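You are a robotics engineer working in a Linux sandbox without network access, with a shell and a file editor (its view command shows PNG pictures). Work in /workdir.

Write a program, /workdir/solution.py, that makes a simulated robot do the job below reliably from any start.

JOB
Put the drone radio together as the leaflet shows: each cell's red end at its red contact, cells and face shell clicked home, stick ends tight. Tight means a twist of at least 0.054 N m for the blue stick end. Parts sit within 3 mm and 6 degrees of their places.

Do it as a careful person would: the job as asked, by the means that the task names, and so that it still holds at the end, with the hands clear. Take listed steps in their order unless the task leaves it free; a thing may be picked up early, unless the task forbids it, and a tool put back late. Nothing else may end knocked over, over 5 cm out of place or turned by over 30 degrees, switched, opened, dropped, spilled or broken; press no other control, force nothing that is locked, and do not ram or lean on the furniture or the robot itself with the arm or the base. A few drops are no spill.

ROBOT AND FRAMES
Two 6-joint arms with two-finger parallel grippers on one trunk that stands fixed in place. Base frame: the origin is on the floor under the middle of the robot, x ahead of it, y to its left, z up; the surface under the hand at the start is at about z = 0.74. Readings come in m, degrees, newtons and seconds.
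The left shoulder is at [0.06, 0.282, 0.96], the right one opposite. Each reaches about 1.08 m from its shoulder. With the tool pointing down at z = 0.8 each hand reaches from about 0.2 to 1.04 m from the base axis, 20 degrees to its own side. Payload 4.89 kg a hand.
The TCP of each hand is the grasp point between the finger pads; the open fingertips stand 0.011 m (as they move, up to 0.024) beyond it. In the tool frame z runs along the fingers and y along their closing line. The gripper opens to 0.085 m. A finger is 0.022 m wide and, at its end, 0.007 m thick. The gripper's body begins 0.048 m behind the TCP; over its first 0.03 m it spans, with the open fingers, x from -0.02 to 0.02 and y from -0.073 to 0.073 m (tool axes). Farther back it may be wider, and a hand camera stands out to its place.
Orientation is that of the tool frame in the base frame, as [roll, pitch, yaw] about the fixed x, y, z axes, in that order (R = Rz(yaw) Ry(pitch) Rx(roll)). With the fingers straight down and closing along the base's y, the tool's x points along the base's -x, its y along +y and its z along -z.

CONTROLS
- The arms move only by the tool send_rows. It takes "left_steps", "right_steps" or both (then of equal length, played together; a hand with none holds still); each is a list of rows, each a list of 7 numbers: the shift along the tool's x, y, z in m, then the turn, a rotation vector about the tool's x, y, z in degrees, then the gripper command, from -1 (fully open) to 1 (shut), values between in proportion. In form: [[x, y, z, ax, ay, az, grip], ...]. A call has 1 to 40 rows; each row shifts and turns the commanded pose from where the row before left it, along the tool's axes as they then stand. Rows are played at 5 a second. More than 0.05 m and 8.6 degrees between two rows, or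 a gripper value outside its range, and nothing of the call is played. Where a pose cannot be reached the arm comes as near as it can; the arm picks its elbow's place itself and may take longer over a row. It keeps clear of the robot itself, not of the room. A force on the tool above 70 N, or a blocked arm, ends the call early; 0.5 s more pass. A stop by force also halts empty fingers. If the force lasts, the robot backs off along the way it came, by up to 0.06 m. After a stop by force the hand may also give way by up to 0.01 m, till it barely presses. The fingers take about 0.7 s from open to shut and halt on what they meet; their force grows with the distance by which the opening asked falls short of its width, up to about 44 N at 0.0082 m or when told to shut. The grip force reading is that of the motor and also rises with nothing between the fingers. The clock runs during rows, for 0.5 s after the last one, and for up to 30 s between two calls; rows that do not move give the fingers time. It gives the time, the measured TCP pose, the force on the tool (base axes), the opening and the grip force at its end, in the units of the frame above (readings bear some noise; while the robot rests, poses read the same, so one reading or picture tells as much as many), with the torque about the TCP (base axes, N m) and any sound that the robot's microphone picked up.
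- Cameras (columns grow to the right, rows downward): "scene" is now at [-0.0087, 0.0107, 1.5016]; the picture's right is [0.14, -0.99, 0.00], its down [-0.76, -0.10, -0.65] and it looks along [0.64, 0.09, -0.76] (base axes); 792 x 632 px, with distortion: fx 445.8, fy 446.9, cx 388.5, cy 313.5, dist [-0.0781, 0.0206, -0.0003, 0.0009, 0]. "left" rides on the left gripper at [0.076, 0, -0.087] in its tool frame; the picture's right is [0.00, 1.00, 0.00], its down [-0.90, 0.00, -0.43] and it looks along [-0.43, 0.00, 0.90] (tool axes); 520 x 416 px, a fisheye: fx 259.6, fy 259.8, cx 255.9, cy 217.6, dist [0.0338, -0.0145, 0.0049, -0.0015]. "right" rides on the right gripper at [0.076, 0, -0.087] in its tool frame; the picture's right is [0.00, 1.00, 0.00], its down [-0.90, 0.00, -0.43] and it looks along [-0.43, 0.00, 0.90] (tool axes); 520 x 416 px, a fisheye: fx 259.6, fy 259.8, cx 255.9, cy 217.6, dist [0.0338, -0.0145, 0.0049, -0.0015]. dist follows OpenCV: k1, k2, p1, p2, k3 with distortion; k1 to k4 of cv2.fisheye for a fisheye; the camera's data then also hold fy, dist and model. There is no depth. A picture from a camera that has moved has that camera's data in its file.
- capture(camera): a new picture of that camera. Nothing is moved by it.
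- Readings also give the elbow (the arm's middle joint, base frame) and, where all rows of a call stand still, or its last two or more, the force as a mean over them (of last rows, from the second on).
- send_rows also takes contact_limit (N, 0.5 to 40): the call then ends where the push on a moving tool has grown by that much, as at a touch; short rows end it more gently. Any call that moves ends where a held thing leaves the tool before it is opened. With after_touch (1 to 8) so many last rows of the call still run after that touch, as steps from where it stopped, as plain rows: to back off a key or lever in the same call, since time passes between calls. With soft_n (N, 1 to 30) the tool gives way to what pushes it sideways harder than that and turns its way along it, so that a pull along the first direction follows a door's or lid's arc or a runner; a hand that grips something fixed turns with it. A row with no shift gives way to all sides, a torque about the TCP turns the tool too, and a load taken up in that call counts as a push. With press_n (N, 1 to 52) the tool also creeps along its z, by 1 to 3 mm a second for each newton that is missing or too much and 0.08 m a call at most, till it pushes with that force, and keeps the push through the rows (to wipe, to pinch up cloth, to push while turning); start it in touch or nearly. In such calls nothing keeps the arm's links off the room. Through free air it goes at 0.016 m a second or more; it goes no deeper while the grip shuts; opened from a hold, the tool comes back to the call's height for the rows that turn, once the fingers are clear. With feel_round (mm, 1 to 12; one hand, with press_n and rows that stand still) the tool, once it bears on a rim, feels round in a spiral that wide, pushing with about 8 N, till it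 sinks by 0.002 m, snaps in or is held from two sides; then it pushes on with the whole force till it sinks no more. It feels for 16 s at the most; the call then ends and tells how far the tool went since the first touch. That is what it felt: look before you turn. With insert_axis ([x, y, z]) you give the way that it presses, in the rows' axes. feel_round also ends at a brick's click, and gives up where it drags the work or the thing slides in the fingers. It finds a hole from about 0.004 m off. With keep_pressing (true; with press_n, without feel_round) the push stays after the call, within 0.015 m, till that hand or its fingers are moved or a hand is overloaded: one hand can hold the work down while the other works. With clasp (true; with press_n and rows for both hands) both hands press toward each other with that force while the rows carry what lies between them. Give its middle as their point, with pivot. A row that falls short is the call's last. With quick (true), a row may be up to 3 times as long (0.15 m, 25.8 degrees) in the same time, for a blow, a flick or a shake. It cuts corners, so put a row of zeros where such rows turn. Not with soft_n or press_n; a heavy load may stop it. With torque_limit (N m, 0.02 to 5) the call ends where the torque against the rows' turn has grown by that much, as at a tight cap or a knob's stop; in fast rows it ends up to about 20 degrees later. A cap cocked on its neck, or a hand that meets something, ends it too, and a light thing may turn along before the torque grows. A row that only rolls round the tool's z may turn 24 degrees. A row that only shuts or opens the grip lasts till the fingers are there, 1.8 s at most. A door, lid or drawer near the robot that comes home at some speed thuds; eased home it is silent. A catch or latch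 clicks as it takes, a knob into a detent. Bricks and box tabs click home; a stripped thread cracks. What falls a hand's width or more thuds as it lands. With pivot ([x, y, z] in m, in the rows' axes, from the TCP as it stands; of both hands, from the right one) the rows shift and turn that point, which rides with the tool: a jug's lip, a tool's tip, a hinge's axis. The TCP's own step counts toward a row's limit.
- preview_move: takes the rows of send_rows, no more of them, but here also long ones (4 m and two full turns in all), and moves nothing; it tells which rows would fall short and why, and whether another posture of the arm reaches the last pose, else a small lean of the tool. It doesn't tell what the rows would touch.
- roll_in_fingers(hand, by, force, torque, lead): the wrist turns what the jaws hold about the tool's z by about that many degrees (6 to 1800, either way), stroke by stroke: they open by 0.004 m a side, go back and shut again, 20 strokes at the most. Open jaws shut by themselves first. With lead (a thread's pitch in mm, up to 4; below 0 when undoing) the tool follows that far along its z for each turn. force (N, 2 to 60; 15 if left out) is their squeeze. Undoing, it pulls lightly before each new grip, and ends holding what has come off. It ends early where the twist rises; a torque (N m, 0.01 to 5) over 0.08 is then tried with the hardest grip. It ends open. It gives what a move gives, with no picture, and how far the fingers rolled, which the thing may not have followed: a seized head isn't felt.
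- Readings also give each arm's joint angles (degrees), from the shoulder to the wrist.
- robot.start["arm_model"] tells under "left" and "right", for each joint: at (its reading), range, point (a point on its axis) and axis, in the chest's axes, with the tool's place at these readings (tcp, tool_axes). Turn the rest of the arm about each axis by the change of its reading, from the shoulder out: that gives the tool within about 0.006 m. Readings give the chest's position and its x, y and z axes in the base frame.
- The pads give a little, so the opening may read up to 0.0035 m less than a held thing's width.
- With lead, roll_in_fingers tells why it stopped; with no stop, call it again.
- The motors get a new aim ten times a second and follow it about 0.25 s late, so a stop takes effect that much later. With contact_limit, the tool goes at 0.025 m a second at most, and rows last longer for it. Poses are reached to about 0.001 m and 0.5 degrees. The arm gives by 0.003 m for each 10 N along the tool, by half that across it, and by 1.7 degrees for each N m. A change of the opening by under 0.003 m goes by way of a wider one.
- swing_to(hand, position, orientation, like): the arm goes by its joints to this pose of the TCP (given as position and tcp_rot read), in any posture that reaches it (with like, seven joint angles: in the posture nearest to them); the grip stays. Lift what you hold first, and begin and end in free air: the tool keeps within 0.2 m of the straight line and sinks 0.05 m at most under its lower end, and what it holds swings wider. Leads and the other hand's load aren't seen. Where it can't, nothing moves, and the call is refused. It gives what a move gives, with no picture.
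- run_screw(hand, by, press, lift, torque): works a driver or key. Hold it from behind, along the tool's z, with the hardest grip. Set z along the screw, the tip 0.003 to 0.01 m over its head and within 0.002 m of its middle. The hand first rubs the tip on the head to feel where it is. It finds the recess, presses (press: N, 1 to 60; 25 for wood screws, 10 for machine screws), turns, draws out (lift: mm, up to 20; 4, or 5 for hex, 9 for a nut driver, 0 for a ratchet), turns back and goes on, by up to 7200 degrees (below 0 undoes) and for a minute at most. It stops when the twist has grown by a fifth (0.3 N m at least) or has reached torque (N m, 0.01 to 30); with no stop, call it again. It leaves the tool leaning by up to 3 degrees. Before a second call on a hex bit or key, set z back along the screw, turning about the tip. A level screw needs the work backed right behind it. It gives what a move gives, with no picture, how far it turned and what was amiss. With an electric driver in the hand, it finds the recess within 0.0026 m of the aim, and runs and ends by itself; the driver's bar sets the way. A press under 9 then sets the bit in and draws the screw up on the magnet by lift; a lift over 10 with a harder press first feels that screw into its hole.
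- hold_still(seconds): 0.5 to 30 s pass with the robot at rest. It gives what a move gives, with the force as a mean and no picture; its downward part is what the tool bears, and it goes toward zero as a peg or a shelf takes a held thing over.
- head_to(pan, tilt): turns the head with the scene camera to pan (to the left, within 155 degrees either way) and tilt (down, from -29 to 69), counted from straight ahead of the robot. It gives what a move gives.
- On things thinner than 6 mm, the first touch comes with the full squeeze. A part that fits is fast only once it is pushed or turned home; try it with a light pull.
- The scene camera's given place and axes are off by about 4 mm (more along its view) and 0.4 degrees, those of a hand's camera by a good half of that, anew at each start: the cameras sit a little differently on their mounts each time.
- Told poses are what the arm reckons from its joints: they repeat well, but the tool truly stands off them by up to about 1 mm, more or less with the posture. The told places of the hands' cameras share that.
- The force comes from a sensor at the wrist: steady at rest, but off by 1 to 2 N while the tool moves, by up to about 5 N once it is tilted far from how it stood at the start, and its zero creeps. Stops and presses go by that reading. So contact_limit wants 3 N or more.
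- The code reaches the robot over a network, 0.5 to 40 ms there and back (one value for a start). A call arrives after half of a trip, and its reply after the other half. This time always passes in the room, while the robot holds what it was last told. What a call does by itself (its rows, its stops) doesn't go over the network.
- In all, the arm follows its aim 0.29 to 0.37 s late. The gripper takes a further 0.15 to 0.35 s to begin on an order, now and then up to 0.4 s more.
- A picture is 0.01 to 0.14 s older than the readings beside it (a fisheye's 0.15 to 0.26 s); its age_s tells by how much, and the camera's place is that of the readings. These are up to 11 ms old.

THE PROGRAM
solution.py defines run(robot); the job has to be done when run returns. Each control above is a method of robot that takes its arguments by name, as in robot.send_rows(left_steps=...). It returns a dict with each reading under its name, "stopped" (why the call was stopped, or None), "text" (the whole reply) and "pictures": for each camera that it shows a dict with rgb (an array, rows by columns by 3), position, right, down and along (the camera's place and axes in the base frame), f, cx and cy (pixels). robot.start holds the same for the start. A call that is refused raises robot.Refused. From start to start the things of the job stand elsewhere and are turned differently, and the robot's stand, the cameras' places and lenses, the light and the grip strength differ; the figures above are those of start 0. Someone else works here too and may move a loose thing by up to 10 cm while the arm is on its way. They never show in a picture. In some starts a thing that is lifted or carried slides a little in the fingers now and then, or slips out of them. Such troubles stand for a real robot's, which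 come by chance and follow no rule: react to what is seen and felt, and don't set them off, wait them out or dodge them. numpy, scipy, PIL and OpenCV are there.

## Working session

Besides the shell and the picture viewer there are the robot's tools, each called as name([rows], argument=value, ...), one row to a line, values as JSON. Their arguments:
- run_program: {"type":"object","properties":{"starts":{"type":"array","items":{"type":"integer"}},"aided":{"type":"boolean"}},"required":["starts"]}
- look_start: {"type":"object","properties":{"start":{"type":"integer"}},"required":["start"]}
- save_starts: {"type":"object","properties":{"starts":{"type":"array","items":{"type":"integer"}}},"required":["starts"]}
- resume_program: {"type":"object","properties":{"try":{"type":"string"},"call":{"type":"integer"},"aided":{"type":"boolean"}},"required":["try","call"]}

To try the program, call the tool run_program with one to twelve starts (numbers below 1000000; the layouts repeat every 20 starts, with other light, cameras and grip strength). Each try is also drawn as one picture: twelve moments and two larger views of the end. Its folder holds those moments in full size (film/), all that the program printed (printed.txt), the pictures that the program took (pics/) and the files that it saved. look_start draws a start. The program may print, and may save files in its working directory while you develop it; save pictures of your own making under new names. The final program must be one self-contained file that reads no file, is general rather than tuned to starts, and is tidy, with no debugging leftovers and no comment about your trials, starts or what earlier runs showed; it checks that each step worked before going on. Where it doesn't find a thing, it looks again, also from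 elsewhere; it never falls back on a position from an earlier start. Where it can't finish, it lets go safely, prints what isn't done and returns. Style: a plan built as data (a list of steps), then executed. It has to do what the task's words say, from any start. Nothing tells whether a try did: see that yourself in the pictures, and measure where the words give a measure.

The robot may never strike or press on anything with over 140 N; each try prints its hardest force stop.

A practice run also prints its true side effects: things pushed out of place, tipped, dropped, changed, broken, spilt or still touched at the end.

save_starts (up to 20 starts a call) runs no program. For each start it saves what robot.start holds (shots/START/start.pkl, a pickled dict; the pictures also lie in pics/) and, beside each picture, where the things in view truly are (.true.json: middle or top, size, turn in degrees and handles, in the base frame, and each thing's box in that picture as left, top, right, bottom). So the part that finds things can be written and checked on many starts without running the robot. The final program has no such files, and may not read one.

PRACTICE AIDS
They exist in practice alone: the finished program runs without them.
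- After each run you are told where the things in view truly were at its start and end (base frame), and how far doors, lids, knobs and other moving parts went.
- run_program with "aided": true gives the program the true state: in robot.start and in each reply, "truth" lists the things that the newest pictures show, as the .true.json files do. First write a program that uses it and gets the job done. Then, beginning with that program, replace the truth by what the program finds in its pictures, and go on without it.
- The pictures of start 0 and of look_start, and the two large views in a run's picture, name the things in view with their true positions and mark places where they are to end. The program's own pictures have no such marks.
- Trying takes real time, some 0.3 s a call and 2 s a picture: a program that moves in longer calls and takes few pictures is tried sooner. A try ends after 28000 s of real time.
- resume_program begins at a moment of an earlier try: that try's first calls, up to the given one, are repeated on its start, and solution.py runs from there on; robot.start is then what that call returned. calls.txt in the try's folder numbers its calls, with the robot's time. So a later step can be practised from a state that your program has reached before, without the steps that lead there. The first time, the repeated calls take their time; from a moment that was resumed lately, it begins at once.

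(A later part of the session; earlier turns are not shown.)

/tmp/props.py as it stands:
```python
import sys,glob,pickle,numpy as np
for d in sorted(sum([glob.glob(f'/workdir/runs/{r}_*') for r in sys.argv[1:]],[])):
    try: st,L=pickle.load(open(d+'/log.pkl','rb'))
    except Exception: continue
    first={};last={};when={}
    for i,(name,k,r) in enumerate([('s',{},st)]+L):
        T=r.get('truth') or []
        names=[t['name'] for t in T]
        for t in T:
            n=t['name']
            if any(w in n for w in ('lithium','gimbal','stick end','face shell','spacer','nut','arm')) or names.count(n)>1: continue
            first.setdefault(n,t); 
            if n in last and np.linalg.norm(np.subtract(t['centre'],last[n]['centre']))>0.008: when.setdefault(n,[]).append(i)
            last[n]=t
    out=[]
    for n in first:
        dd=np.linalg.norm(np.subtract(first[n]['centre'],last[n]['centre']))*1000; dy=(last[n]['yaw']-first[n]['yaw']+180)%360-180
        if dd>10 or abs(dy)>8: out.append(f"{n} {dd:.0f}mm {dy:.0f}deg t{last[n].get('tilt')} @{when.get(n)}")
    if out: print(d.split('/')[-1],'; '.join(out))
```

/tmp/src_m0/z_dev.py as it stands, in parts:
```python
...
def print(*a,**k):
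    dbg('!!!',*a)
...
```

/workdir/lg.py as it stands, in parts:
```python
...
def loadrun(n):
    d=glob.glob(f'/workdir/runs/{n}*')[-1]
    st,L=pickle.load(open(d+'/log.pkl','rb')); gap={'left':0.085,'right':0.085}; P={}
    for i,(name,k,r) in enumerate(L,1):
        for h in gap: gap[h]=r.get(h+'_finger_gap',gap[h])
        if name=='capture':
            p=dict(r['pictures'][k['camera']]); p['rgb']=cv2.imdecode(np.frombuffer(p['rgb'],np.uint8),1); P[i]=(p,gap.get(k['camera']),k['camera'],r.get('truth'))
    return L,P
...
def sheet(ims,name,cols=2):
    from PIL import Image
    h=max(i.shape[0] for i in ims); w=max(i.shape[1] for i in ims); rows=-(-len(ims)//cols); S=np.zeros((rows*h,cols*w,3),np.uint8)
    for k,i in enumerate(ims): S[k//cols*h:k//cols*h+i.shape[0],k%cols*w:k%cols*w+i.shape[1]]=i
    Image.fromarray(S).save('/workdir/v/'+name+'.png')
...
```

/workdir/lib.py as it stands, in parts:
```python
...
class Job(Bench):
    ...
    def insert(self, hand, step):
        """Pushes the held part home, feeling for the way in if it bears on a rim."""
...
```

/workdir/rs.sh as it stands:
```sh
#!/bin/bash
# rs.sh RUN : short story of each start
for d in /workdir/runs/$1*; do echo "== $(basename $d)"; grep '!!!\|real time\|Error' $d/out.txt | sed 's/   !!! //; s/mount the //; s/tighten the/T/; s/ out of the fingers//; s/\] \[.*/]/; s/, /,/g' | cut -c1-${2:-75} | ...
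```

```bash
cd /workdir; ./rs.sh 046 110; cat /tmp/evr1.txt | grep -v "'two"; python /tmp/props.py 046; grep -n -i 'force on the tool\|70 N' runs/046_start604/out.txt | cut -c1-330; cat runs/046_start604/printed.txt | tail -5
```

```text
== 046_start236
right cell: the fingers met something|right cell: the cell has to be taken afresh|left gimbal: the gimbal slipped|The radio is together.|real time 957 cpu 96|
== 046_start244
The radio is together.|real time 916 cpu 105|
== 046_start556
right cell: the fingers met something|right cell: the cell has to be taken afresh|The radio is together.|real time 825 cpu 83|
== 046_start576
right cell: the fingers met something|right cell: the cell has to be taken afresh|right cell: the cell slipped|right gimbal: the gimbal slipped|right gimbal: the gimbal has to be taken afresh|right gimbal: the gimbal slipped|The radio is together.|real time 1003 cpu 147|
== 046_start596
right cell: the fingers met something|right cell: the cell has to be taken afresh|right cell: the fingers missed the cell|right stick end: it is not home|The radio is together.|real time 987 cpu 101|
== 046_start603
The radio is together.|real time 847 cpu 86|
== 046_start604
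right gimbal: the gimbal has been moved|right gimbal: the left arm was stopped: out of reach|right gimbal: the right arm was stopped: stopped in row 3 (right hand): the force on the tool passed its limit|The radio is together.|real time 1156 cpu 177|
== 046_start611
right stick end: the fingers missed the stick end|The radio is together.|real time 865 cpu 85|
== 046_start615
face shell: the face shell slipped|left stick end: the fingers missed the stick end|left stick end: it is not home|5 left stick end: the stick end has to be taken afresh|left stick end: the stick end slipped|3 left stick end: the stick end has to be taken afresh|The radio is together.|real time 1115 cpu 132|
== 046_start616
right cell: the fingers met something|right cell: the cell has to be taken afresh|The radio is together.|real time 865 cpu 85|
cal    n  58 q [0.87 0.87 0.89 0.95] mean [0.02 0.03 0.01] e50/95/99/max [0.58 1.26 1.8  1.88] yaw95 [0.5  0.67] off3>1.2mm 0.000 false q>.45 0.000 max 0.00
cell   n 224 q [0.69 0.71 0.75 0.91] mean [ 0.05 -0.01  0.01] e50/95/99/max [0.41 0.89 1.02 1.24] yaw95 [0.2  0.28] off3>1.2mm 0.004 false q>.45 0.049 max 0.73
gimbal n 202 q [0.75 0.77 0.79 0.89] mean [-0.02 -0.05  0.03] e50/95/99/max [0.32 0.74 0.94 1.03] yaw95 [0.13 0.24] off3>1.2mm 0.000 false q>.45 0.000 max 0.40
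face   n  52 q [0.61 0.69 0.78 0.9 ] mean [0.02 0.07 0.02] e50/95/99/max [0.48 0.98 1.37 1.77] yaw95 [0.34 0.48] off3>1.2mm 0.019 false q>.45 0.000 max 0.25
end    n  82 q [0.92 0.94 0.97 1.  ] mean [ 0.08 -0.05  0.  ] e50/95/99/max [0.22 0.5  0.61 0.64] yaw95 [0.06 0.1 ] off3>1.2mm 0.000 false q>.45 0.000 max 0.44
two    n 327 q [0.73 0.79 0.83 0.92] mean [-0.06  0.03  0.05] e50/95/99/max [0.6  1.38 1.64 1.93] yaw95 [0.57 0.8 ] off3>1.2mm 0.000 false q>.45 0.000 max 0.00
twoF   n 199 q [0.93 0.93 0.96 1.  ] mean [0.01 0.02 0.06] e50/95/99/max [0.58 1.31 1.6  2.13] yaw95 [0.61 0.84] off3>1.2mm 0.000 false q>.45 0.000 max 0.00
('030_start251', 'face', 137) [ 0.84  0.72 -1.62 -0.37  1.77  0.24]
273:#150 t355 move<pick<mount [5] r p[743.4,-233.1,828.9] r[-180.0,-0.1,-99.4] F[-10.12,-0.08,23.7] Tz-0.01 g54.0/0 stops so far: 1,the hardest at 70 N | stopped in row 3 (right hand): the force on the tool passed its limit at 70 N (the readings are from after the stop); the commanded pose is now the measured one
274:   !!! mount the right gimbal: the right arm was stopped: stopped in row 3 (right hand): the force on the tool passed its limit at 70 N (the readings are from after the stop); the commanded pose is now the measured one
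275:#151 t357 move<let_go<free_hands [6] r p[743.5,-233.2,858.9] r[-180.0,-0.1,-99.4] F[-0.26,0.03,-0.67] Tz0.0 g54.4/0 stops so far: 1,the hardest at 70 N
276:#152 t358 open<let_go<free_hands [1] r p[743.5,-233.2,858.9] r[-180.0,-0.1,-99.4] F[-0.22,0.06,-0.68] Tz0.0 g85.3/0 stops so far: 1,the hardest at 70 N
277:#153 t363 move<park<go [19] r p[350.9,-519.7,1080.2] r[179.8,0.0,179.9] F[-0.72,0.09,-0.56] Tz0.0 g85.3/0 stops so far: 1,the hardest at 70 N
278:#154 t367 move<travel<go [21] l p[720.3,143.7,844.7] r[180.0,0.0,180.0] F[-0.22,0.16,0.49] Tz0.0 g85.3/0 stops so far: 1,the hardest at 70 N
281:#156 t369 move<travel<go [6] l p[753.5,108.9,845.1] r[180.0,0.0,180.0] F[-0.17,0.27,0.45] Tz0.01 g85.3/0 stops so far: 1,the hardest at 70 N
287:#158 t376 move<park<go [21] l p[350.2,519.6,1081.1] r[180.0,0.0,180.0] F[-1.11,0.48,0.67] Tz0.0 g85.3/0 stops so far: 1,the hardest at 70 N
288:#159 t380 move<travel<go [18] r p[708.3,-198.5,845.5] r[179.8,0.0,179.9] F[0.05,-0.01,-0.39] Tz-0.01 g85.3/0 stops so far: 1,the hardest at 70 N
291:#161 t382 move<travel<go [6] r p[744.0,-233.0,844.9] r[-179.9,-0.1,-179.7] F[-0.33,-0.06,-0.32] Tz-0.01 g85.3/0 stops so far: 1,the hardest at 70 N
306:#163 t414 move<travel<go [6] r p[743.6,-233.8,837.5] r[179.7,-0.3,169.8] F[-0.21,-0.05,-0.39] Tz0.01 g85.3/0 stops so far: 1,the hardest at 70 N
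310:#165 t415 open<pick<mount [1] r p[743.6,-233.8,837.5] r[179.7,-0.3,169.8] F[-0.2,0.03,-0.61] Tz0.01 g54.4/0 stops so far: 1,the hardest at 70 N
311:#166 t417 move<pick<mount [5] r p[743.9,-233.6,822.2] r[179.7,-0.3,169.8] F[-0.03,0.16,-0.34] Tz0.02 g54.4/0 stops so far: 1,the hardest at 70 N
312:#167 t420 feel<pick<mount [12,4] r p[743.0,-233.5,772.0] r[179.7,-0.3,169.8] F[-0.27,0.07,-0.31] Tz0.02 g54.4/0 stops so far: 1,the hardest at 70 N
313:#168 t422 open<shut<pick [1] r p[743.0,-233.5,772.1] r[179.7,-0.3,169.7] F[-0.5,0.11,0.03] Tz0.01 g39.9/22 stops so far: 1,the hardest at 70 N
314:#169 t427 move<travel<go [22] r p[753.7,109.8,806.4] r[179.8,0.1,-156.4] F[-0.11,-0.28,-0.9] Tz0.01 g39.9/22 stops so far: 1,the hardest at 70 N
319:#171 t429 move<travel<go [5] r p[755.7,109.1,794.9] r[-180.0,-2.0,-156.4] F[-0.04,0.04,-0.81] Tz0.02 g39.9/23 stops so far: 1,the hardest at 70 N
324:#173 t431 move<insert<mount [5] r p[753.7,108.8,793.7] r[180.0,-2.5,-156.4] F[-0.16,-0.14,-0.69] Tz0.01 g39.9/23 stops so far: 1,the hardest at 70 N
325:#174 t434 feel<insert<mount [13,8] r p[754.1,108.8,781.2] r[180.0,-2.5,-156.4] F[-0.6,-0.1,1.0] Tz0.01 g39.9/22 stops so far: 1,the hardest at 70 N | stopped in row 11 (right hand): TOUCH
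326:#175 t435 open<let_go<release [1] r p[753.1,109.0,781.3] r[180.0,-2.5,-156.4] F[-0.27,0.05,0.08] Tz0.01 g48.1/0 stops so far: 1,the hardest at 70 N
327:#176 t438 move<let_go<release [8] r p[754.7,109.2,844.2] r[180.0,-2.5,-156.4] F[-0.17,0.04,-0.56] Tz0.01 g48.1/0 stops so far: 1,the hardest at 70 N
328:#177 t439 open<let_go<release [1] r p[754.7,109.2,844.2] r[180.0,-2.5,-156.4] F[-0.06,0.12,-0.71] Tz0.0 g85.3/0 stops so far: 1,the hardest at 70 N
329:#178 t441 move<travel<go [8] r p[717.2,143.1,844.3] r[180.0,0.0,-179.6] F[0.25,-0.14,-0.33] Tz0.02 g85.3/0 stops so far: 1,the hardest at 70 N
332:#180 t443 move<travel<go [7] r p[752.1,109.0,845.5] r[-180.0,0.0,179.9] F[-0.21,0.09,-0.52] Tz0.01 g85.3/0 stops so far: 1,the hardest at 70 N
338:#182 t450 move<park<go [25] r p[348.1,-518.8,1079.1] r[-180.0,0.0,179.9] F[-0.62,-0.15,-0.63] Tz-0.01 g85.3/0 stops so far: 1,the hardest at 70 N
339:#183 t454 move<travel<go [16] l p[633.0,413.2,846.0] r[180.0,0.0,180.0] F[-0.16,0.29,0.55] Tz0.01 g85.3/0 stops so far: 1,the hardest at 70 N
342:#185 t456 move<travel<go [6] l p[667.6,378.4,845.1] r[180.0,0.0,180.0] F[-0.39,0.47,0.43] Tz0.0 g85.3/0 stops so far: 1,the hardest at 70 N
347:#187 t461 move<travel<go [9] l p[667.3,378.5,851.1] r[180.0,0.1,152.6] F[-0.88,0.43,0.28] Tz0.0 g85.3/0 stops so far: 1,the hardest at 70 N
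351:#189 t463 open<pick<mount [1] l p[667.3,378.5,851.0] r[180.0,0.1,152.6] F[-0.87,0.3,0.2] Tz0.0 g26.0/0 stops so far: 1,the hardest at 70 N
352:#190 t464 move<pick<mount [5] l p[667.4,379.5,835.8] r[180.0,0.1,152.6] F[-0.18,0.6,0.59] Tz0.0 g26.0/0 stops so far: 1,the hardest at 70 N
353:#191 t467 feel<pick<mount [13,4] l p[667.8,379.4,786.0] r[180.0,0.1,152.6] F[-0.61,0.65,0.49] Tz0.01 g26.0/0 stops so far: 1,the hardest at 70 N
354:#192 t469 open<shut<pick [1] l p[667.8,379.4,786.1] r[180.0,0.1,152.6] F[-0.56,0.51,0.74] Tz0.03 g12.0/23 stops so far: 1,the hardest at 70 N
355:#193 t472 move<travel<go [16] l p[657.1,272.5,851.4] r[-180.0,0.0,-157.0] F[-0.27,0.68,-0.27] Tz0.01 g12.0/23 stops so far: 1,the hardest at 70 N
360:#195 t477 move<travel<go [14] l p[714.4,142.8,824.2] r[180.0,0.0,-156.5] F[-0.37,0.49,-0.33] Tz0.01 g12.0/23 stops so far: 1,the hardest at 70 N
364:#197 t479 move<insert<mount [5] l p[712.5,142.8,822.4] r[180.0,0.0,-156.5] F[-0.44,0.42,-0.12] Tz0.01 g12.0/23 stops so far: 1,the hardest at 70 N
365:#198 t482 feel<insert<mount [17,12] l p[713.4,143.3,805.2] r[179.9,0.2,-156.7] F[-0.4,0.7,2.1] Tz-0.03 g12.0/23 stops so far: 1,the hardest at 70 N | stopped in row 13 (left hand): TOUCH
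366:#199 t484 insert<mount<carry_out [5,12] l p[713.5,143.5,804.7] r[179.9,0.6,-156.7] F[-2.35,1.63,9.13] Tz-0.03 g12.0/23 stops so far: 1,the hardest at 70 N
367:#200 t488 insert<mount<carry_out [5,12,3] l p[713.2,143.9,799.9] r[-179.4,-0.6,-156.1] F[-0.98,1.23,8.12] Tz0.01 g12.0/23 the left tool went since the first touch: [-0.0004,0.0006,-0.0048] | heard: snap | stops so far: 1,the hardest at 70 N | stopped in row 5 (left hand): it sank and bears again,or is held from two sides; th
368:#201 t489 open<let_go<release [1] l p[713.1,143.9,799.9] r[-179.4,-0.6,-156.1] F[-0.39,0.6,0.53] Tz-0.01 g20.4/0 stops so far: 1,the hardest at 70 N
369:#202 t491 move<let_go<release [7] l p[713.3,144.5,844.8] r[-179.4,-0.6,-156.1] F[-0.76,0.46,0.26] Tz0.0 g20.4/0 stops so far: 1,the hardest at 70 N
370:#203 t493 open<let_go<release [1] l p[713.3,144.5,844.8] r[-179.4,-0.6,-156.1] F[-0.67,0.55,0.21] Tz0.0 g85.3/0 stops so far: 1,the hardest at 70 N
371:#204 t495 move<travel<go [8] l p[678.1,178.7,844.8] r[-179.9,0.1,180.0] F[-0.5,0.73,0.5] Tz0.0 g85.3/0 stops so far: 1,the hardest at 70 N
374:#206 t497 move<travel<go [7] l p[713.0,143.5,844.7] r[-179.9,0.1,180.0] F[-0.62,0.51,0.55] Tz0.0 g85.3/0 stops so far: 1,the hardest at 70 N
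380:#208 t501 move<travel<go [8] l p[672.1,24.1,844.5] r[179.7,-0.1,180.0] F[-0.6,0.33,0.65] Tz0.01 g85.3/0 stops so far: 1,the hardest at 70 N
383:#210 t503 move<travel<go [7] l p[706.1,-10.5,844.8] r[-179.8,0.0,180.0] F[-0.4,0.49,0.52] Tz0.0 g85.3/0 stops so far: 1,the hardest at 70 N
390:#212 t505 move<travel<go [5] l p[707.7,-10.2,832.4] r[179.7,-0.1,-180.0] F[-0.57,0.82,0.8] Tz0.01 g85.3/0 stops so far: 1,the hardest at 70 N
394:#214 t507 open<pick<mount [1] l p[707.7,-10.2,832.5] r[179.7,-0.1,-180.0] F[-0.65,0.83,0.8] Tz0.01 g25.6/0 stops so far: 1,the hardest at 70 N
395:#215 t509 move<pick<mount [5] l p[706.8,-10.4,816.8] r[-179.8,0.0,180.0] F[-0.57,0.38,0.33] Tz0.01 g25.6/0 stops so far: 1,the hardest at 70 N
396:#216 t512 feel<pick<mount [12,4] l p[707.4,-10.5,774.0] r[-179.8,0.0,180.0] F[-0.2,0.7,1.6] Tz0.01 g25.6/0 stops so far: 1,the hardest at 70 N | stopped in row 11 (left hand): TOUCH
397:#217 t513 move<pick<mount [5] l p[707.4,-10.7,775.0] r[-179.8,0.0,180.0] F[-0.55,0.57,0.73] Tz0.0 g25.6/0 stops so far: 1,the hardest at 70 N
398:#218 t514 open<shut<pick [1] l p[707.5,-10.8,775.3] r[-179.8,0.0,180.0] F[-0.68,0.5,0.81] Tz0.0 g14.5/23 stops so far: 1,the hardest at 70 N
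399:#219 t518 move<travel<go [15] l p[752.6,108.9,841.7] r[-179.9,-0.2,173.9] F[-0.5,0.58,0.39] Tz0.0 g14.5/23 stops so far: 1,the hardest at 70 N
404:#221 t520 move<travel<go [5] l p[752.0,109.1,831.4] r[-179.9,1.6,173.9] F[-0.43,0.61,0.66] Tz0.01 g14.5/23 stops so far: 1,the hardest at 70 N
409:#223 t523 move<insert<mount [5] l p[752.0,109.2,828.3] r[-179.6,0.6,173.9] F[-0.52,0.72,0.61] Tz0.01 g14.5/23 stops so far: 1,the hardest at 70 N
410:#224 t525 feel<insert<mount [11,5] l p[752.3,108.9,819.1] r[-179.6,0.6,173.9] F[-0.5,0.2,0.9] Tz0.01 g14.5/23 stops so far: 1,the hardest at 70 N | stopped in row 8 (left hand): TOUCH
411:#225 t526 open<let_go<release [1] l p[752.3,109.0,819.1] r[-179.6,0.6,173.9] F[-0.53,0.36,0.73] Tz0.01 g22.5/0 stops so far: 1,the hardest at 70 N
412:#226 t528 move<let_go<release [6] l p[752.1,109.0,848.5] r[-179.6,0.6,173.9] F[-0.44,0.65,0.38] Tz0.0 g22.9/0 stops so far: 1,the hardest at 70 N
413:#227 t530 open<let_go<release [1] l p[752.2,109.0,848.5] r[-179.6,0.6,173.9] F[-0.43,0.58,0.25] Tz-0.01 g85.3/0 stops so far: 1,the hardest at 70 N
414:#228 t531 move<travel<go [6] l p[717.4,144.0,844.7] r[-180.0,-0.3,179.7] F[-0.5,0.41,0.73] Tz0.01 g85.3/0 stops so far: 1,the hardest at 70 N
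417:#230 t533 move<travel<go [7] l p[752.7,109.3,845.1] r[179.9,0.2,-179.8] F[-0.27,0.46,0.37] Tz0.0 g85.3/0 stops so far: 1,the hardest at 70 N
423:#232 t536 move<travel<go [5] l p[752.7,108.5,839.1] r[-180.0,-0.3,179.7] F[-0.66,0.38,0.83] Tz0.01 g85.3/0 stops so far: 1,the hardest at 70 N
424:#233 t538 open<tighten<carry_out [1] l p[752.7,108.5,839.1] r[-180.0,-0.3,179.7] F[-0.61,0.3,0.85] Tz0.0 g26.5/0 stops so far: 1,the hardest at 70 N
425:#234 t540 feel<tighten<carry_out [9,4] l p[752.1,108.4,808.8] r[-180.0,-0.3,179.7] F[-0.44,0.67,0.7] Tz0.02 g26.5/0 stops so far: 1,the hardest at 70 N
426:#235 t591 tighten<carry_out<run roll_in_fingers['left',720,0.7,15,0.05] l p[752.2,107.3,808.2] r[-179.4,-0.1,-180.0] F[-0.45,0.74,0.71] Tz0.01 g21.6/0 stops so far: 1,the hardest at 70 N | fingers rolled: 720.0 | strokes: 6
427:#236 t592 open<tighten<carry_out [1] l p[752.2,107.3,808.1] r[-179.4,-0.1,-180.0] F[-0.36,0.6,0.66] Tz0.0 g26.5/0 stops so far: 1,the hardest at 70 N
428:#237 t594 move<tighten<carry_out [5] l p[752.0,108.8,810.3] r[-180.0,0.2,-180.0] F[-0.52,0.4,0.67] Tz0.01 g26.5/0 stops so far: 1,the hardest at 70 N
429:#238 t595 feel<tighten<carry_out [3,4] l p[751.8,108.7,808.3] r[-180.0,0.2,-180.0] F[-0.59,0.58,0.7] Tz0.01 g26.5/0 stops so far: 1,the hardest at 70 N
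430:#239 t646 tighten<carry_out<run roll_in_fingers['left',720,0.7,15,0.05] l p[752.6,108.5,807.5] r[180.0,0.0,69.2] F[-0.59,0.5,0.5] Tz-0.01 g21.6/0 stops so far: 1,the hardest at 70 N | fingers rolled: 656.0 | strokes: 6 | stopped: the twist at the wrist rose to the torque asked for
431:#240 t647 open<tighten<carry_out [1] l p[752.6,108.5,807.5] r[180.0,0.0,69.2] F[-0.57,0.47,0.54] Tz0.0 g25.6/0 stops so far: 1,the hardest at 70 N
432:#241 t651 move<tighten<carry_out [18] l p[752.7,108.8,810.4] r[179.9,0.0,-179.9] F[-0.37,0.46,0.03] Tz-0.01 g25.6/0 stops so far: 1,the hardest at 70 N
433:#242 t653 move<bears_twist<tighten [5] l p[752.7,108.8,810.4] r[179.9,0.0,-179.9] F[-0.54,0.61,0.07] Tz0.0 g25.6/0 stops so far: 1,the hardest at 70 N
434:#243 t654 twist<bears_twist<tighten [1] l p[752.7,108.8,810.2] r[179.9,0.0,177.6] F[-0.2,0.4,0.4] Tz-0.01 g25.6/0 stops so far: 1,the hardest at 70 N
435:#244 t654 twist<bears_twist<tighten [1] l p[752.7,108.8,810.3] r[179.9,0.0,175.1] F[-0.8,0.3,0.5] Tz0.01 g25.6/0 stops so far: 1,the hardest at 70 N
436:#245 t655 twist<bears_twist<tighten [1] l p[752.7,108.8,810.3] r[179.9,0.0,172.7] F[-0.7,0.5,0.5] Tz0.01 g25.6/0 stops so far: 1,the hardest at 70 N
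437:#246 t656 twist<bears_twist<tighten [1] l p[752.7,108.9,810.3] r[179.9,0.0,170.0] F[-0.6,0.6,0.2] Tz0.01 g25.6/0 stops so far: 1,the hardest at 70 N
438:#247 t657 twist<bears_twist<tighten [1] l p[752.7,108.9,810.3] r[179.9,0.0,167.7] F[-0.9,0.2,0.4] Tz0.0 g25.6/0 stops so far: 1,the hardest at 70 N
439:#248 t658 twist<bears_twist<tighten [1] l p[752.7,108.9,810.3] r[179.9,0.0,165.0] F[-0.7,0.7,0.5] Tz0.0 g25.6/0 stops so far: 1,the hardest at 70 N
440:#249 t659 twist<bears_twist<tighten [1] l p[752.7,108.8,810.3] r[179.9,0.0,162.9] F[-0.5,0.6,0.2] Tz0.01 g25.6/0 stops so far: 1,the hardest at 70 N
441:#250 t659 twist<bears_twist<tighten [1] l p[752.7,108.9,810.3] r[179.9,0.0,160.2] F[-0.5,0.4,0.7] Tz0.0 g25.6/0 stops so far: 1,the hardest at 70 N
442:#251 t661 open<shut<bears_twist [1] l p[752.7,108.8,810.3] r[179.9,0.0,160.2] F[-0.47,0.44,0.65] Tz0.0 g14.1/23 stops so far: 1,the hardest at 70 N
443:#252 t662 feel<bears_twist<tighten [4,4] l p[752.7,108.8,810.2] r[179.9,0.0,160.2] F[-0.5,0.3,1.4] Tz0.01 g14.1/23 stops so far: 1,the hardest at 70 N | stopped in row 3 (left hand): TOUCH
444:#253 t663 twist<bears_twist<tighten [1] l p[752.7,108.8,810.3] r[179.9,0.0,157.8] F[-0.6,0.5,0.6] Tz0.05 g14.1/22 stops so far: 1,the hardest at 70 N
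445:#254 t664 twist<bears_twist<tighten [1] l p[752.7,108.8,810.3] r[179.9,0.0,155.3] F[-0.6,0.6,1.1] Tz0.08 g14.1/23 stops so far: 1,the hardest at 70 N
446:#255 t664 twist<bears_twist<tighten [1] l p[752.7,108.8,810.3] r[179.9,0.0,152.9] F[-0.3,0.7,0.6] Tz0.09 g14.1/22 stops so far: 1,the hardest at 70 N
447:#256 t665 twist<bears_twist<tighten [1] l p[752.6,108.8,810.2] r[179.9,0.0,150.5] F[-0.6,0.2,0.2] Tz0.09 g14.1/23 stops so far: 1,the hardest at 70 N
449:#257 t666 open<bears_twist<tighten [1] l p[752.6,108.8,810.3] r[179.9,0.0,150.5] F[-0.49,0.59,0.21] Tz0.0 g26.9/0 stops so far: 1,the hardest at 70 N
450:#258 t668 move<let_go<tighten [7] l p[752.6,108.5,845.1] r[179.9,0.0,150.5] F[-0.46,0.61,0.32] Tz-0.01 g26.9/0 stops so far: 1,the hardest at 70 N
451:#259 t670 open<let_go<tighten [1] l p[752.6,108.5,845.2] r[179.9,0.0,150.5] F[-0.31,0.57,0.3] Tz-0.01 g85.3/0 stops so far: 1,the hardest at 70 N
452:#260 t672 move<travel<go [8] l p[717.3,143.6,844.7] r[-180.0,0.2,-180.0] F[-0.43,0.57,0.43] Tz-0.01 g85.3/0 stops so far: 1,the hardest at 70 N
455:#262 t674 move<travel<go [7] l p[752.1,108.8,845.3] r[-179.9,-0.3,180.0] F[-0.38,0.39,0.76] Tz0.0 g85.3/0 stops so far: 1,the hardest at 70 N
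461:#264 t679 move<travel<go [14] l p[502.6,-36.0,843.9] r[-179.9,0.0,-179.9] F[-0.73,0.37,0.31] Tz0.0 g85.3/0 stops so far: 1,the hardest at 70 N
464:#266 t681 move<travel<go [7] l p[537.4,-71.8,845.2] r[-179.9,0.0,-179.9] F[-0.51,0.27,0.43] Tz0.01 g85.3/0 stops so far: 1,the hardest at 70 N
471:#268 t683 move<travel<go [5] l p[537.6,-71.5,833.4] r[179.5,0.4,179.6] F[-0.6,0.39,0.55] Tz0.01 g85.3/0 stops so far: 1,the hardest at 70 N
475:#270 t685 open<pick<mount [1] l p[537.6,-71.5,833.4] r[179.5,0.4,179.6] F[-0.62,0.34,0.63] Tz0.0 g25.6/0 stops so far: 1,the hardest at 70 N
476:#271 t687 move<pick<mount [5] l p[537.2,-71.0,817.9] r[-179.9,0.0,-179.9] F[-0.55,0.39,0.57] Tz0.01 g25.6/0 stops so far: 1,the hardest at 70 N
477:#272 t690 feel<pick<mount [12,4] l p[537.7,-71.4,768.3] r[-179.9,0.0,-179.9] F[-0.68,0.39,0.6] Tz0.0 g25.6/0 stops so far: 1,the hardest at 70 N
478:#273 t691 open<shut<pick [1] l p[537.7,-71.4,768.3] r[-179.9,0.0,-179.9] F[-0.73,0.42,0.57] Tz0.0 g14.1/23 stops so far: 1,the hardest at 70 N
479:#274 t696 move<travel<go [22] l p[713.4,197.5,831.2] r[-179.7,-0.1,174.0] F[-0.73,0.59,0.62] Tz0.0 g14.1/23 stops so far: 1,the hardest at 70 N
484:#276 t698 move<travel<go [5] l p[715.7,197.1,823.2] r[-179.7,-0.1,173.5] F[-0.61,0.41,0.57] Tz0.0 g14.1/23 stops so far: 1,the hardest at 70 N
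489:#278 t701 move<insert<mount [5] l p[715.0,196.2,821.7] r[179.6,-2.5,173.5] F[-0.27,0.31,0.46] Tz0.0 g14.1/22 stops so far: 1,the hardest at 70 N
490:#279 t703 feel<insert<mount [11,5] l p[715.4,196.1,812.3] r[179.7,-2.4,173.5] F[-0.3,0.4,1.6] Tz0.0 g14.1/23 stops so far: 1,the hardest at 70 N | stopped in row 8 (left hand): TOUCH
491:#280 t704 open<let_go<release [1] l p[715.4,196.1,812.3] r[179.7,-2.5,173.5] F[-0.42,0.53,0.8] Tz0.0 g22.9/0 stops so far: 1,the hardest at 70 N
492:#281 t706 move<let_go<release [6] l p[716.9,195.6,844.3] r[179.7,-2.4,173.5] F[-0.48,0.34,0.23] Tz0.0 g22.9/0 stops so far: 1,the hardest at 70 N
493:#282 t708 open<let_go<release [1] l p[716.8,195.5,844.7] r[179.7,-2.4,173.5] F[-0.63,0.42,0.51] Tz-0.01 g84.8/0 stops so far: 1,the hardest at 70 N
494:#283 t710 move<travel<go [8] l p[679.8,231.4,844.8] r[-179.9,-0.1,179.7] F[-0.41,0.6,0.71] Tz0.0 g84.8/0 stops so far: 1,the hardest at 70 N
497:#285 t712 move<travel<go [6] l p[714.1,197.2,845.0] r[-179.9,-0.1,-179.8] F[-0.38,0.65,0.53] Tz0.0 g84.8/0 stops so far: 1,the hardest at 70 N
503:#287 t714 move<travel<go [5] l p[715.1,197.3,839.5] r[-180.0,0.4,-179.8] F[-0.58,0.55,0.76] Tz0.0 g84.8/0 stops so far: 1,the hardest at 70 N
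504:#288 t716 open<tighten<carry_out [1] l p[715.1,197.3,839.5] r[-180.0,0.4,-179.8] F[-0.67,0.46,0.79] Tz0.01 g26.5/0 stops so far: 1,the hardest at 70 N
505:#289 t718 feel<tighten<carry_out [9,4] l p[714.5,196.9,809.0] r[-180.0,0.4,-179.8] F[-0.2,0.49,0.48] Tz0.0 g26.5/0 stops so far: 1,the hardest at 70 N
506:#290 t768 tighten<carry_out<run roll_in_fingers['left',720,0.7,15,0.05] l p[714.3,196.1,809.1] r[179.3,0.8,-179.9] F[-0.46,0.49,0.36] Tz0.0 g21.6/0 stops so far: 1,the hardest at 70 N | fingers rolled: 720.0 | strokes: 6
507:#291 t770 open<tighten<carry_out [1] l p[714.3,196.1,809.1] r[179.3,0.8,-179.9] F[-0.53,0.42,0.32] Tz0.01 g26.5/0 stops so far: 1,the hardest at 70 N
508:#292 t771 move<tighten<carry_out [5] l p[714.3,197.2,811.0] r[-179.9,0.0,179.6] F[-0.65,0.28,0.55] Tz0.0 g26.5/0 stops so far: 1,the hardest at 70 N
509:#293 t772 feel<tighten<carry_out [3,4] l p[714.3,197.1,809.0] r[-179.9,0.0,179.6] F[-0.49,0.64,0.48] Tz0.0 g26.5/0 stops so far: 1,the hardest at 70 N
510:#294 t829 tighten<carry_out<run roll_in_fingers['left',720,0.7,15,0.05] l p[713.7,196.0,808.7] r[-179.5,0.1,-171.8] F[-0.77,0.56,0.38] Tz0.0 g21.6/0 stops so far: 1,the hardest at 70 N | fingers rolled: 700.0 | strokes: 7 | stopped: the twist at the wrist rose to the torque asked for
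511:#295 t830 open<tighten<carry_out [1] l p[713.7,196.0,808.7] r[-179.5,0.1,-171.8] F[-0.86,0.57,0.41] Tz0.0 g26.5/0 stops so far: 1,the hardest at 70 N
512:#296 t832 move<tighten<carry_out [6] l p[714.5,197.2,811.2] r[-179.9,0.1,179.9] F[-0.42,0.53,0.32] Tz0.0 g26.5/0 stops so far: 1,the hardest at 70 N
513:#297 t834 move<bears_twist<tighten [5] l p[714.8,197.2,810.4] r[-179.9,0.1,179.9] F[-0.51,0.72,0.35] Tz-0.01 g26.5/0 stops so far: 1,the hardest at 70 N
514:#298 t834 twist<bears_twist<tighten [1] l p[714.8,197.2,810.4] r[-179.9,0.1,177.6] F[-0.7,0.5,0.3] Tz-0.01 g26.5/0 stops so far: 1,the hardest at 70 N
515:#299 t835 twist<bears_twist<tighten [1] l p[714.8,197.2,810.4] r[-179.9,0.1,175.0] F[-0.5,0.5,0.4] Tz-0.01 g26.5/0 stops so far: 1,the hardest at 70 N
516:#300 t836 twist<bears_twist<tighten [1] l p[714.8,197.1,810.5] r[-179.9,0.1,172.8] F[-0.9,1.0,0.5] Tz0.0 g26.5/0 stops so far: 1,the hardest at 70 N
517:#301 t837 twist<bears_twist<tighten [1] l p[714.8,197.1,810.5] r[-179.9,0.1,170.2] F[-0.5,0.8,0.4] Tz-0.02 g26.5/0 stops so far: 1,the hardest at 70 N
518:#302 t838 twist<bears_twist<tighten [1] l p[714.8,197.1,810.5] r[-179.9,0.1,167.5] F[-0.5,0.9,0.7] Tz0.0 g26.5/0 stops so far: 1,the hardest at 70 N
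519:#303 t838 twist<bears_twist<tighten [1] l p[714.8,197.1,810.5] r[-179.9,0.1,165.0] F[-0.5,0.6,0.2] Tz-0.01 g26.5/0 stops so far: 1,the hardest at 70 N
520:#304 t839 twist<bears_twist<tighten [1] l p[714.9,197.1,810.6] r[-179.9,0.1,162.8] F[-0.5,0.8,0.6] Tz-0.02 g26.5/0 stops so far: 1,the hardest at 70 N
521:#305 t840 twist<bears_twist<tighten [1] l p[714.9,197.1,810.6] r[-179.9,0.1,160.1] F[-0.5,0.7,0.9] Tz0.0 g26.5/0 stops so far: 1,the hardest at 70 N
522:#306 t841 open<shut<bears_twist [1] l p[714.9,197.0,810.7] r[-179.9,0.1,160.1] F[-0.61,0.46,0.89] Tz-0.01 g14.1/23 stops so far: 1,the hardest at 70 N
523:#307 t842 feel<bears_twist<tighten [4,4] l p[714.9,196.9,810.6] r[180.0,0.1,160.1] F[-0.6,0.6,1.5] Tz-0.01 g14.1/23 stops so far: 1,the hardest at 70 N | stopped in row 3 (left hand): TOUCH
524:#308 t843 twist<bears_twist<tighten [1] l p[714.7,196.7,810.6] r[-179.9,0.1,157.6] F[-0.6,0.0,0.6] Tz0.09 g14.1/23 stops so far: 1,the hardest at 70 N
525:#309 t844 twist<bears_twist<tighten [1] l p[714.7,196.7,810.6] r[-179.9,0.1,155.1] F[-0.8,0.6,0.5] Tz0.11 g14.1/22 stops so far: 1,the hardest at 70 N
526:#310 t845 twist<bears_twist<tighten [1] l p[714.8,196.7,810.5] r[-179.9,0.1,152.7] F[-0.6,0.7,0.3] Tz0.09 g14.1/23 stops so far: 1,the hardest at 70 N
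528:#311 t846 open<bears_twist<tighten [1] l p[714.8,196.6,810.6] r[-179.9,0.1,152.7] F[-0.55,0.92,0.32] Tz0.0 g26.9/0 stops so far: 1,the hardest at 70 N
529:#312 t848 move<let_go<tighten [7] l p[714.6,196.6,844.4] r[-179.9,0.1,152.7] F[-0.56,0.45,0.24] Tz-0.01 g26.9/0 stops so far: 1,the hardest at 70 N
530:#313 t850 open<let_go<tighten [1] l p[714.6,196.6,844.4] r[-179.9,0.1,152.7] F[-0.51,0.47,0.29] Tz0.0 g85.3/0 stops so far: 1,the hardest at 70 N
531:#314 t852 move<travel<go [8] l p[679.3,231.8,844.5] r[180.0,0.0,179.9] F[-0.49,0.69,0.31] Tz-0.02 g85.3/0 stops so far: 1,the hardest at 70 N
534:#316 t854 move<travel<go [7] l p[714.2,196.3,844.8] r[180.0,0.0,179.9] F[-0.66,0.43,0.26] Tz-0.01 g85.3/0 stops so far: 1,the hardest at 70 N
540:#318 t860 move<park<run [19] l p[349.8,519.2,1080.4] r[180.0,0.0,179.9] F[-1.17,0.66,0.67] Tz0.01 g85.3/0 stops so far: 1,the hardest at 70 N
```

```bash
cd /workdir; sed -n 205,274p runs/046_start604/out.txt | grep -v '^   T' | cut -c1-210; python - <<'E'
import sys; sys.path.insert(0,'/workdir')
from lg import *
L,P=loadrun('046_start604')
ids=[i for i in P if 120<i<164]
print(ids)
for t in P[max(i for i in ids if i<150)][3]: print(t['name'],t['centre'],t['size'],t['yaw'])
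sheet([P[i][0]['rgb'] for i in ids if 140<i<150][-3:]+[P[164][0]['rgb']],'a',2)
E
```

```text
   >>> right gimbal 0.04 [-2.  -3.1 -7.5] 2.5
#116 t236 move<travel<go [15] l p[551.1,459.7,1001.4] r[179.9,-0.2,-180.0] F[-0.89,0.4,0.33] Tz0.01 g85.3/0 
#117 capture left look<look_from<survey
#118 t238 move<travel<go [8] l p[690.5,459.7,999.7] r[179.9,-0.2,-180.0] F[-0.4,0.25,0.73] Tz0.01 g85.3/0 
#119 capture left look<look_from<survey
#120 t241 move<travel<go [11] l p[689.7,259.9,1000.1] r[179.9,0.3,-180.0] F[-0.49,-0.02,0.44] Tz0.01 g85.3/0 
#121 capture left look<look_from<survey
#122 t244 move<travel<go [10] l p[549.8,260.6,1000.1] r[180.0,0.0,180.0] F[-0.72,0.36,0.72] Tz0.01 g85.3/0 
#123 capture left look<look_from<survey
#124 t247 move<travel<go [12] l p[549.3,59.8,1000.8] r[180.0,0.0,180.0] F[-0.62,0.13,0.65] Tz0.02 g85.3/0 
#125 capture left look<look_from<survey
#126 t249 move<travel<go [10] l p[689.5,59.8,1000.1] r[180.0,0.0,180.0] F[-0.57,0.15,0.73] Tz0.01 g85.3/0 
#127 capture left look<look_from<survey
#128 t252 move<travel<go [11] l p[689.3,-120.4,999.9] r[180.0,0.0,180.0] F[-0.54,-0.01,0.83] Tz0.01 g85.3/0 
#129 capture left look<look_from<survey
#130 t255 move<travel<go [10] l p[550.1,-119.3,1000.0] r[180.0,0.0,180.0] F[-0.52,0.21,0.32] Tz0.01 g85.3/0 
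#131 capture left look<look_from<survey
   sight face shell 8  0.53 [668, 379, 757]  ; 0.11 [941, 119, 757]  ; 0.05 [950, 9, 757] 
   sight gimbal 8  0.47 [744, -233, 763]  ; 0.07 [929, 215, 763]  ; 0.04 [931, 61, 763] 
   sight stick end 8  0.69 [538, -72, 749]  ; 0.63 [707, -11, 749]  ; 0.12 [566, -225, 741] 
#132 t290 move<park<go [21] l p[352.6,520.5,1079.9] r[180.0,0.0,180.0] F[-0.63,0.73,0.74] Tz0.01 g85.3/0 
#133 t294 move<travel<go [19] r p[594.2,-5.8,999.5] r[180.0,0.0,179.9] F[-0.08,0.19,-0.15] Tz0.0 g85.3/0 
#134 capture right look<look_from<calibrate
#135 t297 move<travel<go [10] r p[679.4,179.7,875.4] r[180.0,0.0,179.9] F[-0.02,0.24,-0.32] Tz-0.01 g85.3/0 
#136 capture right look<look_from<calibrate
#137 t301 move<travel<go [14] r p[714.1,145.3,855.5] r[-179.9,-0.1,100.0] F[-0.39,0.11,-0.18] Tz-0.01 g85.3/0 
#138 capture right look<look_from<calibrate
#139 t307 move<travel<go [27] r p[714.0,145.5,855.6] r[-179.8,0.0,-100.1] F[-0.4,-0.06,-0.24] Tz-0.01 g85.3/0 
#140 capture right look<look_from<calibrate
#141 t311 move<travel<go [17] r p[714.2,144.6,855.3] r[-180.0,0.1,-179.8] F[-0.23,0.25,-0.53] Tz0.0 g85.3/0 
#142 capture right look<look_from<calibrate
   fit calibrate back 4 [714.0, 143.6, 740.0] [-66.4, -0.0, -0.0] d [-1.1, -0.4, 0.0] 0.6deg q0.78
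#143 t318 move<travel<go [15] r p[708.9,-196.9,844.4] r[-180.0,0.1,-179.8] F[-0.2,0.07,-0.25] Tz0.01 g85.3/0 
#144 capture right look<look_from<look_twice
#145 t320 move<travel<go [8] r p[744.9,-232.8,845.3] r[-180.0,0.1,179.7] F[-0.12,0.18,-0.31] Tz0.0 g85.3/0 
#146 capture right look<look_from<look_twice
   sight gimbal 2  0.39 [743, -234, 763]  ; 0.02 [855, -275, 763]  ; 0.01 [853, -153, 763] 
   sight gimbal 2 fallen 0.39 [743, -234, 763]  ; 0.05 [756, -261, 773] [-0.77, 0.0, -0.64] ; 0.05 [839, -272, 759] [0.86, 0.51, -0.01]
   fit rate gimbal 2 [743.1, -233.6, 739.9] [-9.6, -0.0, 0.0] d [-1.3, -0.9, -0.0] 0.2deg q0.76
   fit rate gimbal 2 [743.1, -233.6, 739.9] [-9.6, -0.0, -0.0] d [0.5, -0.9, -4.0] 0.2deg q0.76
   fit rate gimbal 2 [731.3, -234.9, 775.7] [-173.6, 18.8, -174.0] d [3.4, -2.3, -8.5] 23.8deg q0.16
   fit rate gimbal 2 [757.2, -230.7, 783.6] [-0.454, -0.133, -0.881] d [4.3, -8.4, -0.6] 22.9deg q0.26
   fit rate gimbal 2 [743.1, -233.6, 739.9] [-9.6, -0.0, 0.0] d [0.5, -0.9, -4.0] 9.6deg q0.76
   fit rate gimbal 2 [734.2, -232.2, 760.8] [0.675, -0.086, -0.732] d [2.8, -1.6, -7.0] 8.8deg q0.32
   fit rate gimbal 2 [750.7, -219.8, 782.9] [-0.134, -0.538, -0.832] d [6.7, -1.8, -6.7] 10.5deg q0.18
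   fit rate gimbal 2 [756.5, -230.4, 785.3] [-0.433, -0.141, -0.89] d [4.4, -8.1, -0.7] 22.9deg q0.26
   fit rate gimbal 2 [743.1, -233.6, 739.9] [80.3, -0.0, -0.0] d [0.0, 1.1, 1.4] 35.3deg q0.75
   grasp [743.1, -233.6, 771.6] [99.6, 0.0, -180.0] h80 [40. 54.  6.]
#147 t352 move<travel<go [17] r p[743.5,-233.1,837.2] r[179.8,-0.1,-99.8] F[-0.15,-0.13,-0.17] Tz0.01 g85.3/0 
#148 capture right look<look_from<pick
   fit rate gimbal 1 [742.9, -233.6, 739.9] [-9.0, -0.1, 0.0] d [-0.2, -0.0, 0.0] 0.6deg q0.72
#149 t354 open<pick<mount [1] r p[743.5,-233.1,837.2] r[179.8,-0.1,-99.8] F[-0.2,-0.1,-0.1] Tz0.01 g54.0/0 
#150 t355 move<pick<mount [5] r p[743.4,-233.1,828.9] r[-180.0,-0.1,-99.4] F[-10.12,-0.08,23.7] Tz-0.01 g54.0/0 stops so far: 1,the hardest at 70 N | stopped in row 3 (right hand): the force on the tool passed 
   !!! mount the right gimbal: the right arm was stopped: stopped in row 3 (right hand): the force on the tool passed its limit at 70 N (the readings are from after the stop); the commanded pose is now the meas
[121, 123, 125, 127, 129, 131, 134, 136, 138, 140, 142, 144, 146, 148, 155, 157, 160, 162]
radio back shell [0.723, 0.149, 0.751] [0.17, 0.139, 0.022] -67.0
stick gimbal [0.715, 0.197, 0.766] [0.04, 0.04, 0.045] -66.0
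stick gimbal [0.743, -0.233, 0.762] [0.04, 0.04, 0.045] 170.0
lithium cell [0.67, 0.169, 0.757] [0.065, 0.018, 0.018] -67.0
lithium cell [0.701, 0.096, 0.757] [0.065, 0.018, 0.018] -67.0
radio face shell [0.667, 0.379, 0.757] [0.17, 0.118, 0.034] -118.0
blue stick end [0.537, -0.071, 0.749] [0.014, 0.014, 0.018] -32.0
blue stick end [0.707, -0.01, 0.749] [0.014, 0.014, 0.018] -124.0
yellow plug [0.675, -0.23, 0.746] [0.013, 0.013, 0.05] 180.0
red plug [0.62, -0.172, 0.746] [0.013, 0.013, 0.046] 180.0
blue plug [0.565, -0.217, 0.746] [0.013, 0.013, 0.046] 180.0
peg block [0.67, -0.035, 0.747] [0.028, 0.08, 0.015] -90.0
green plug [0.51, -0.18, 0.746] [0.013, 0.013, 0.05] 180.0
wiring chart [0.99, -0.4, 0.923] [0.42, 0.143, 0.367] -90.0
purple spacer [0.588, 0.611, 0.763] [0.011, 0.011, 0.03] -90.0
brass thumb nut [0.588, 0.659, 0.753] [0.016, 0.016, 0.011] -90.0
```

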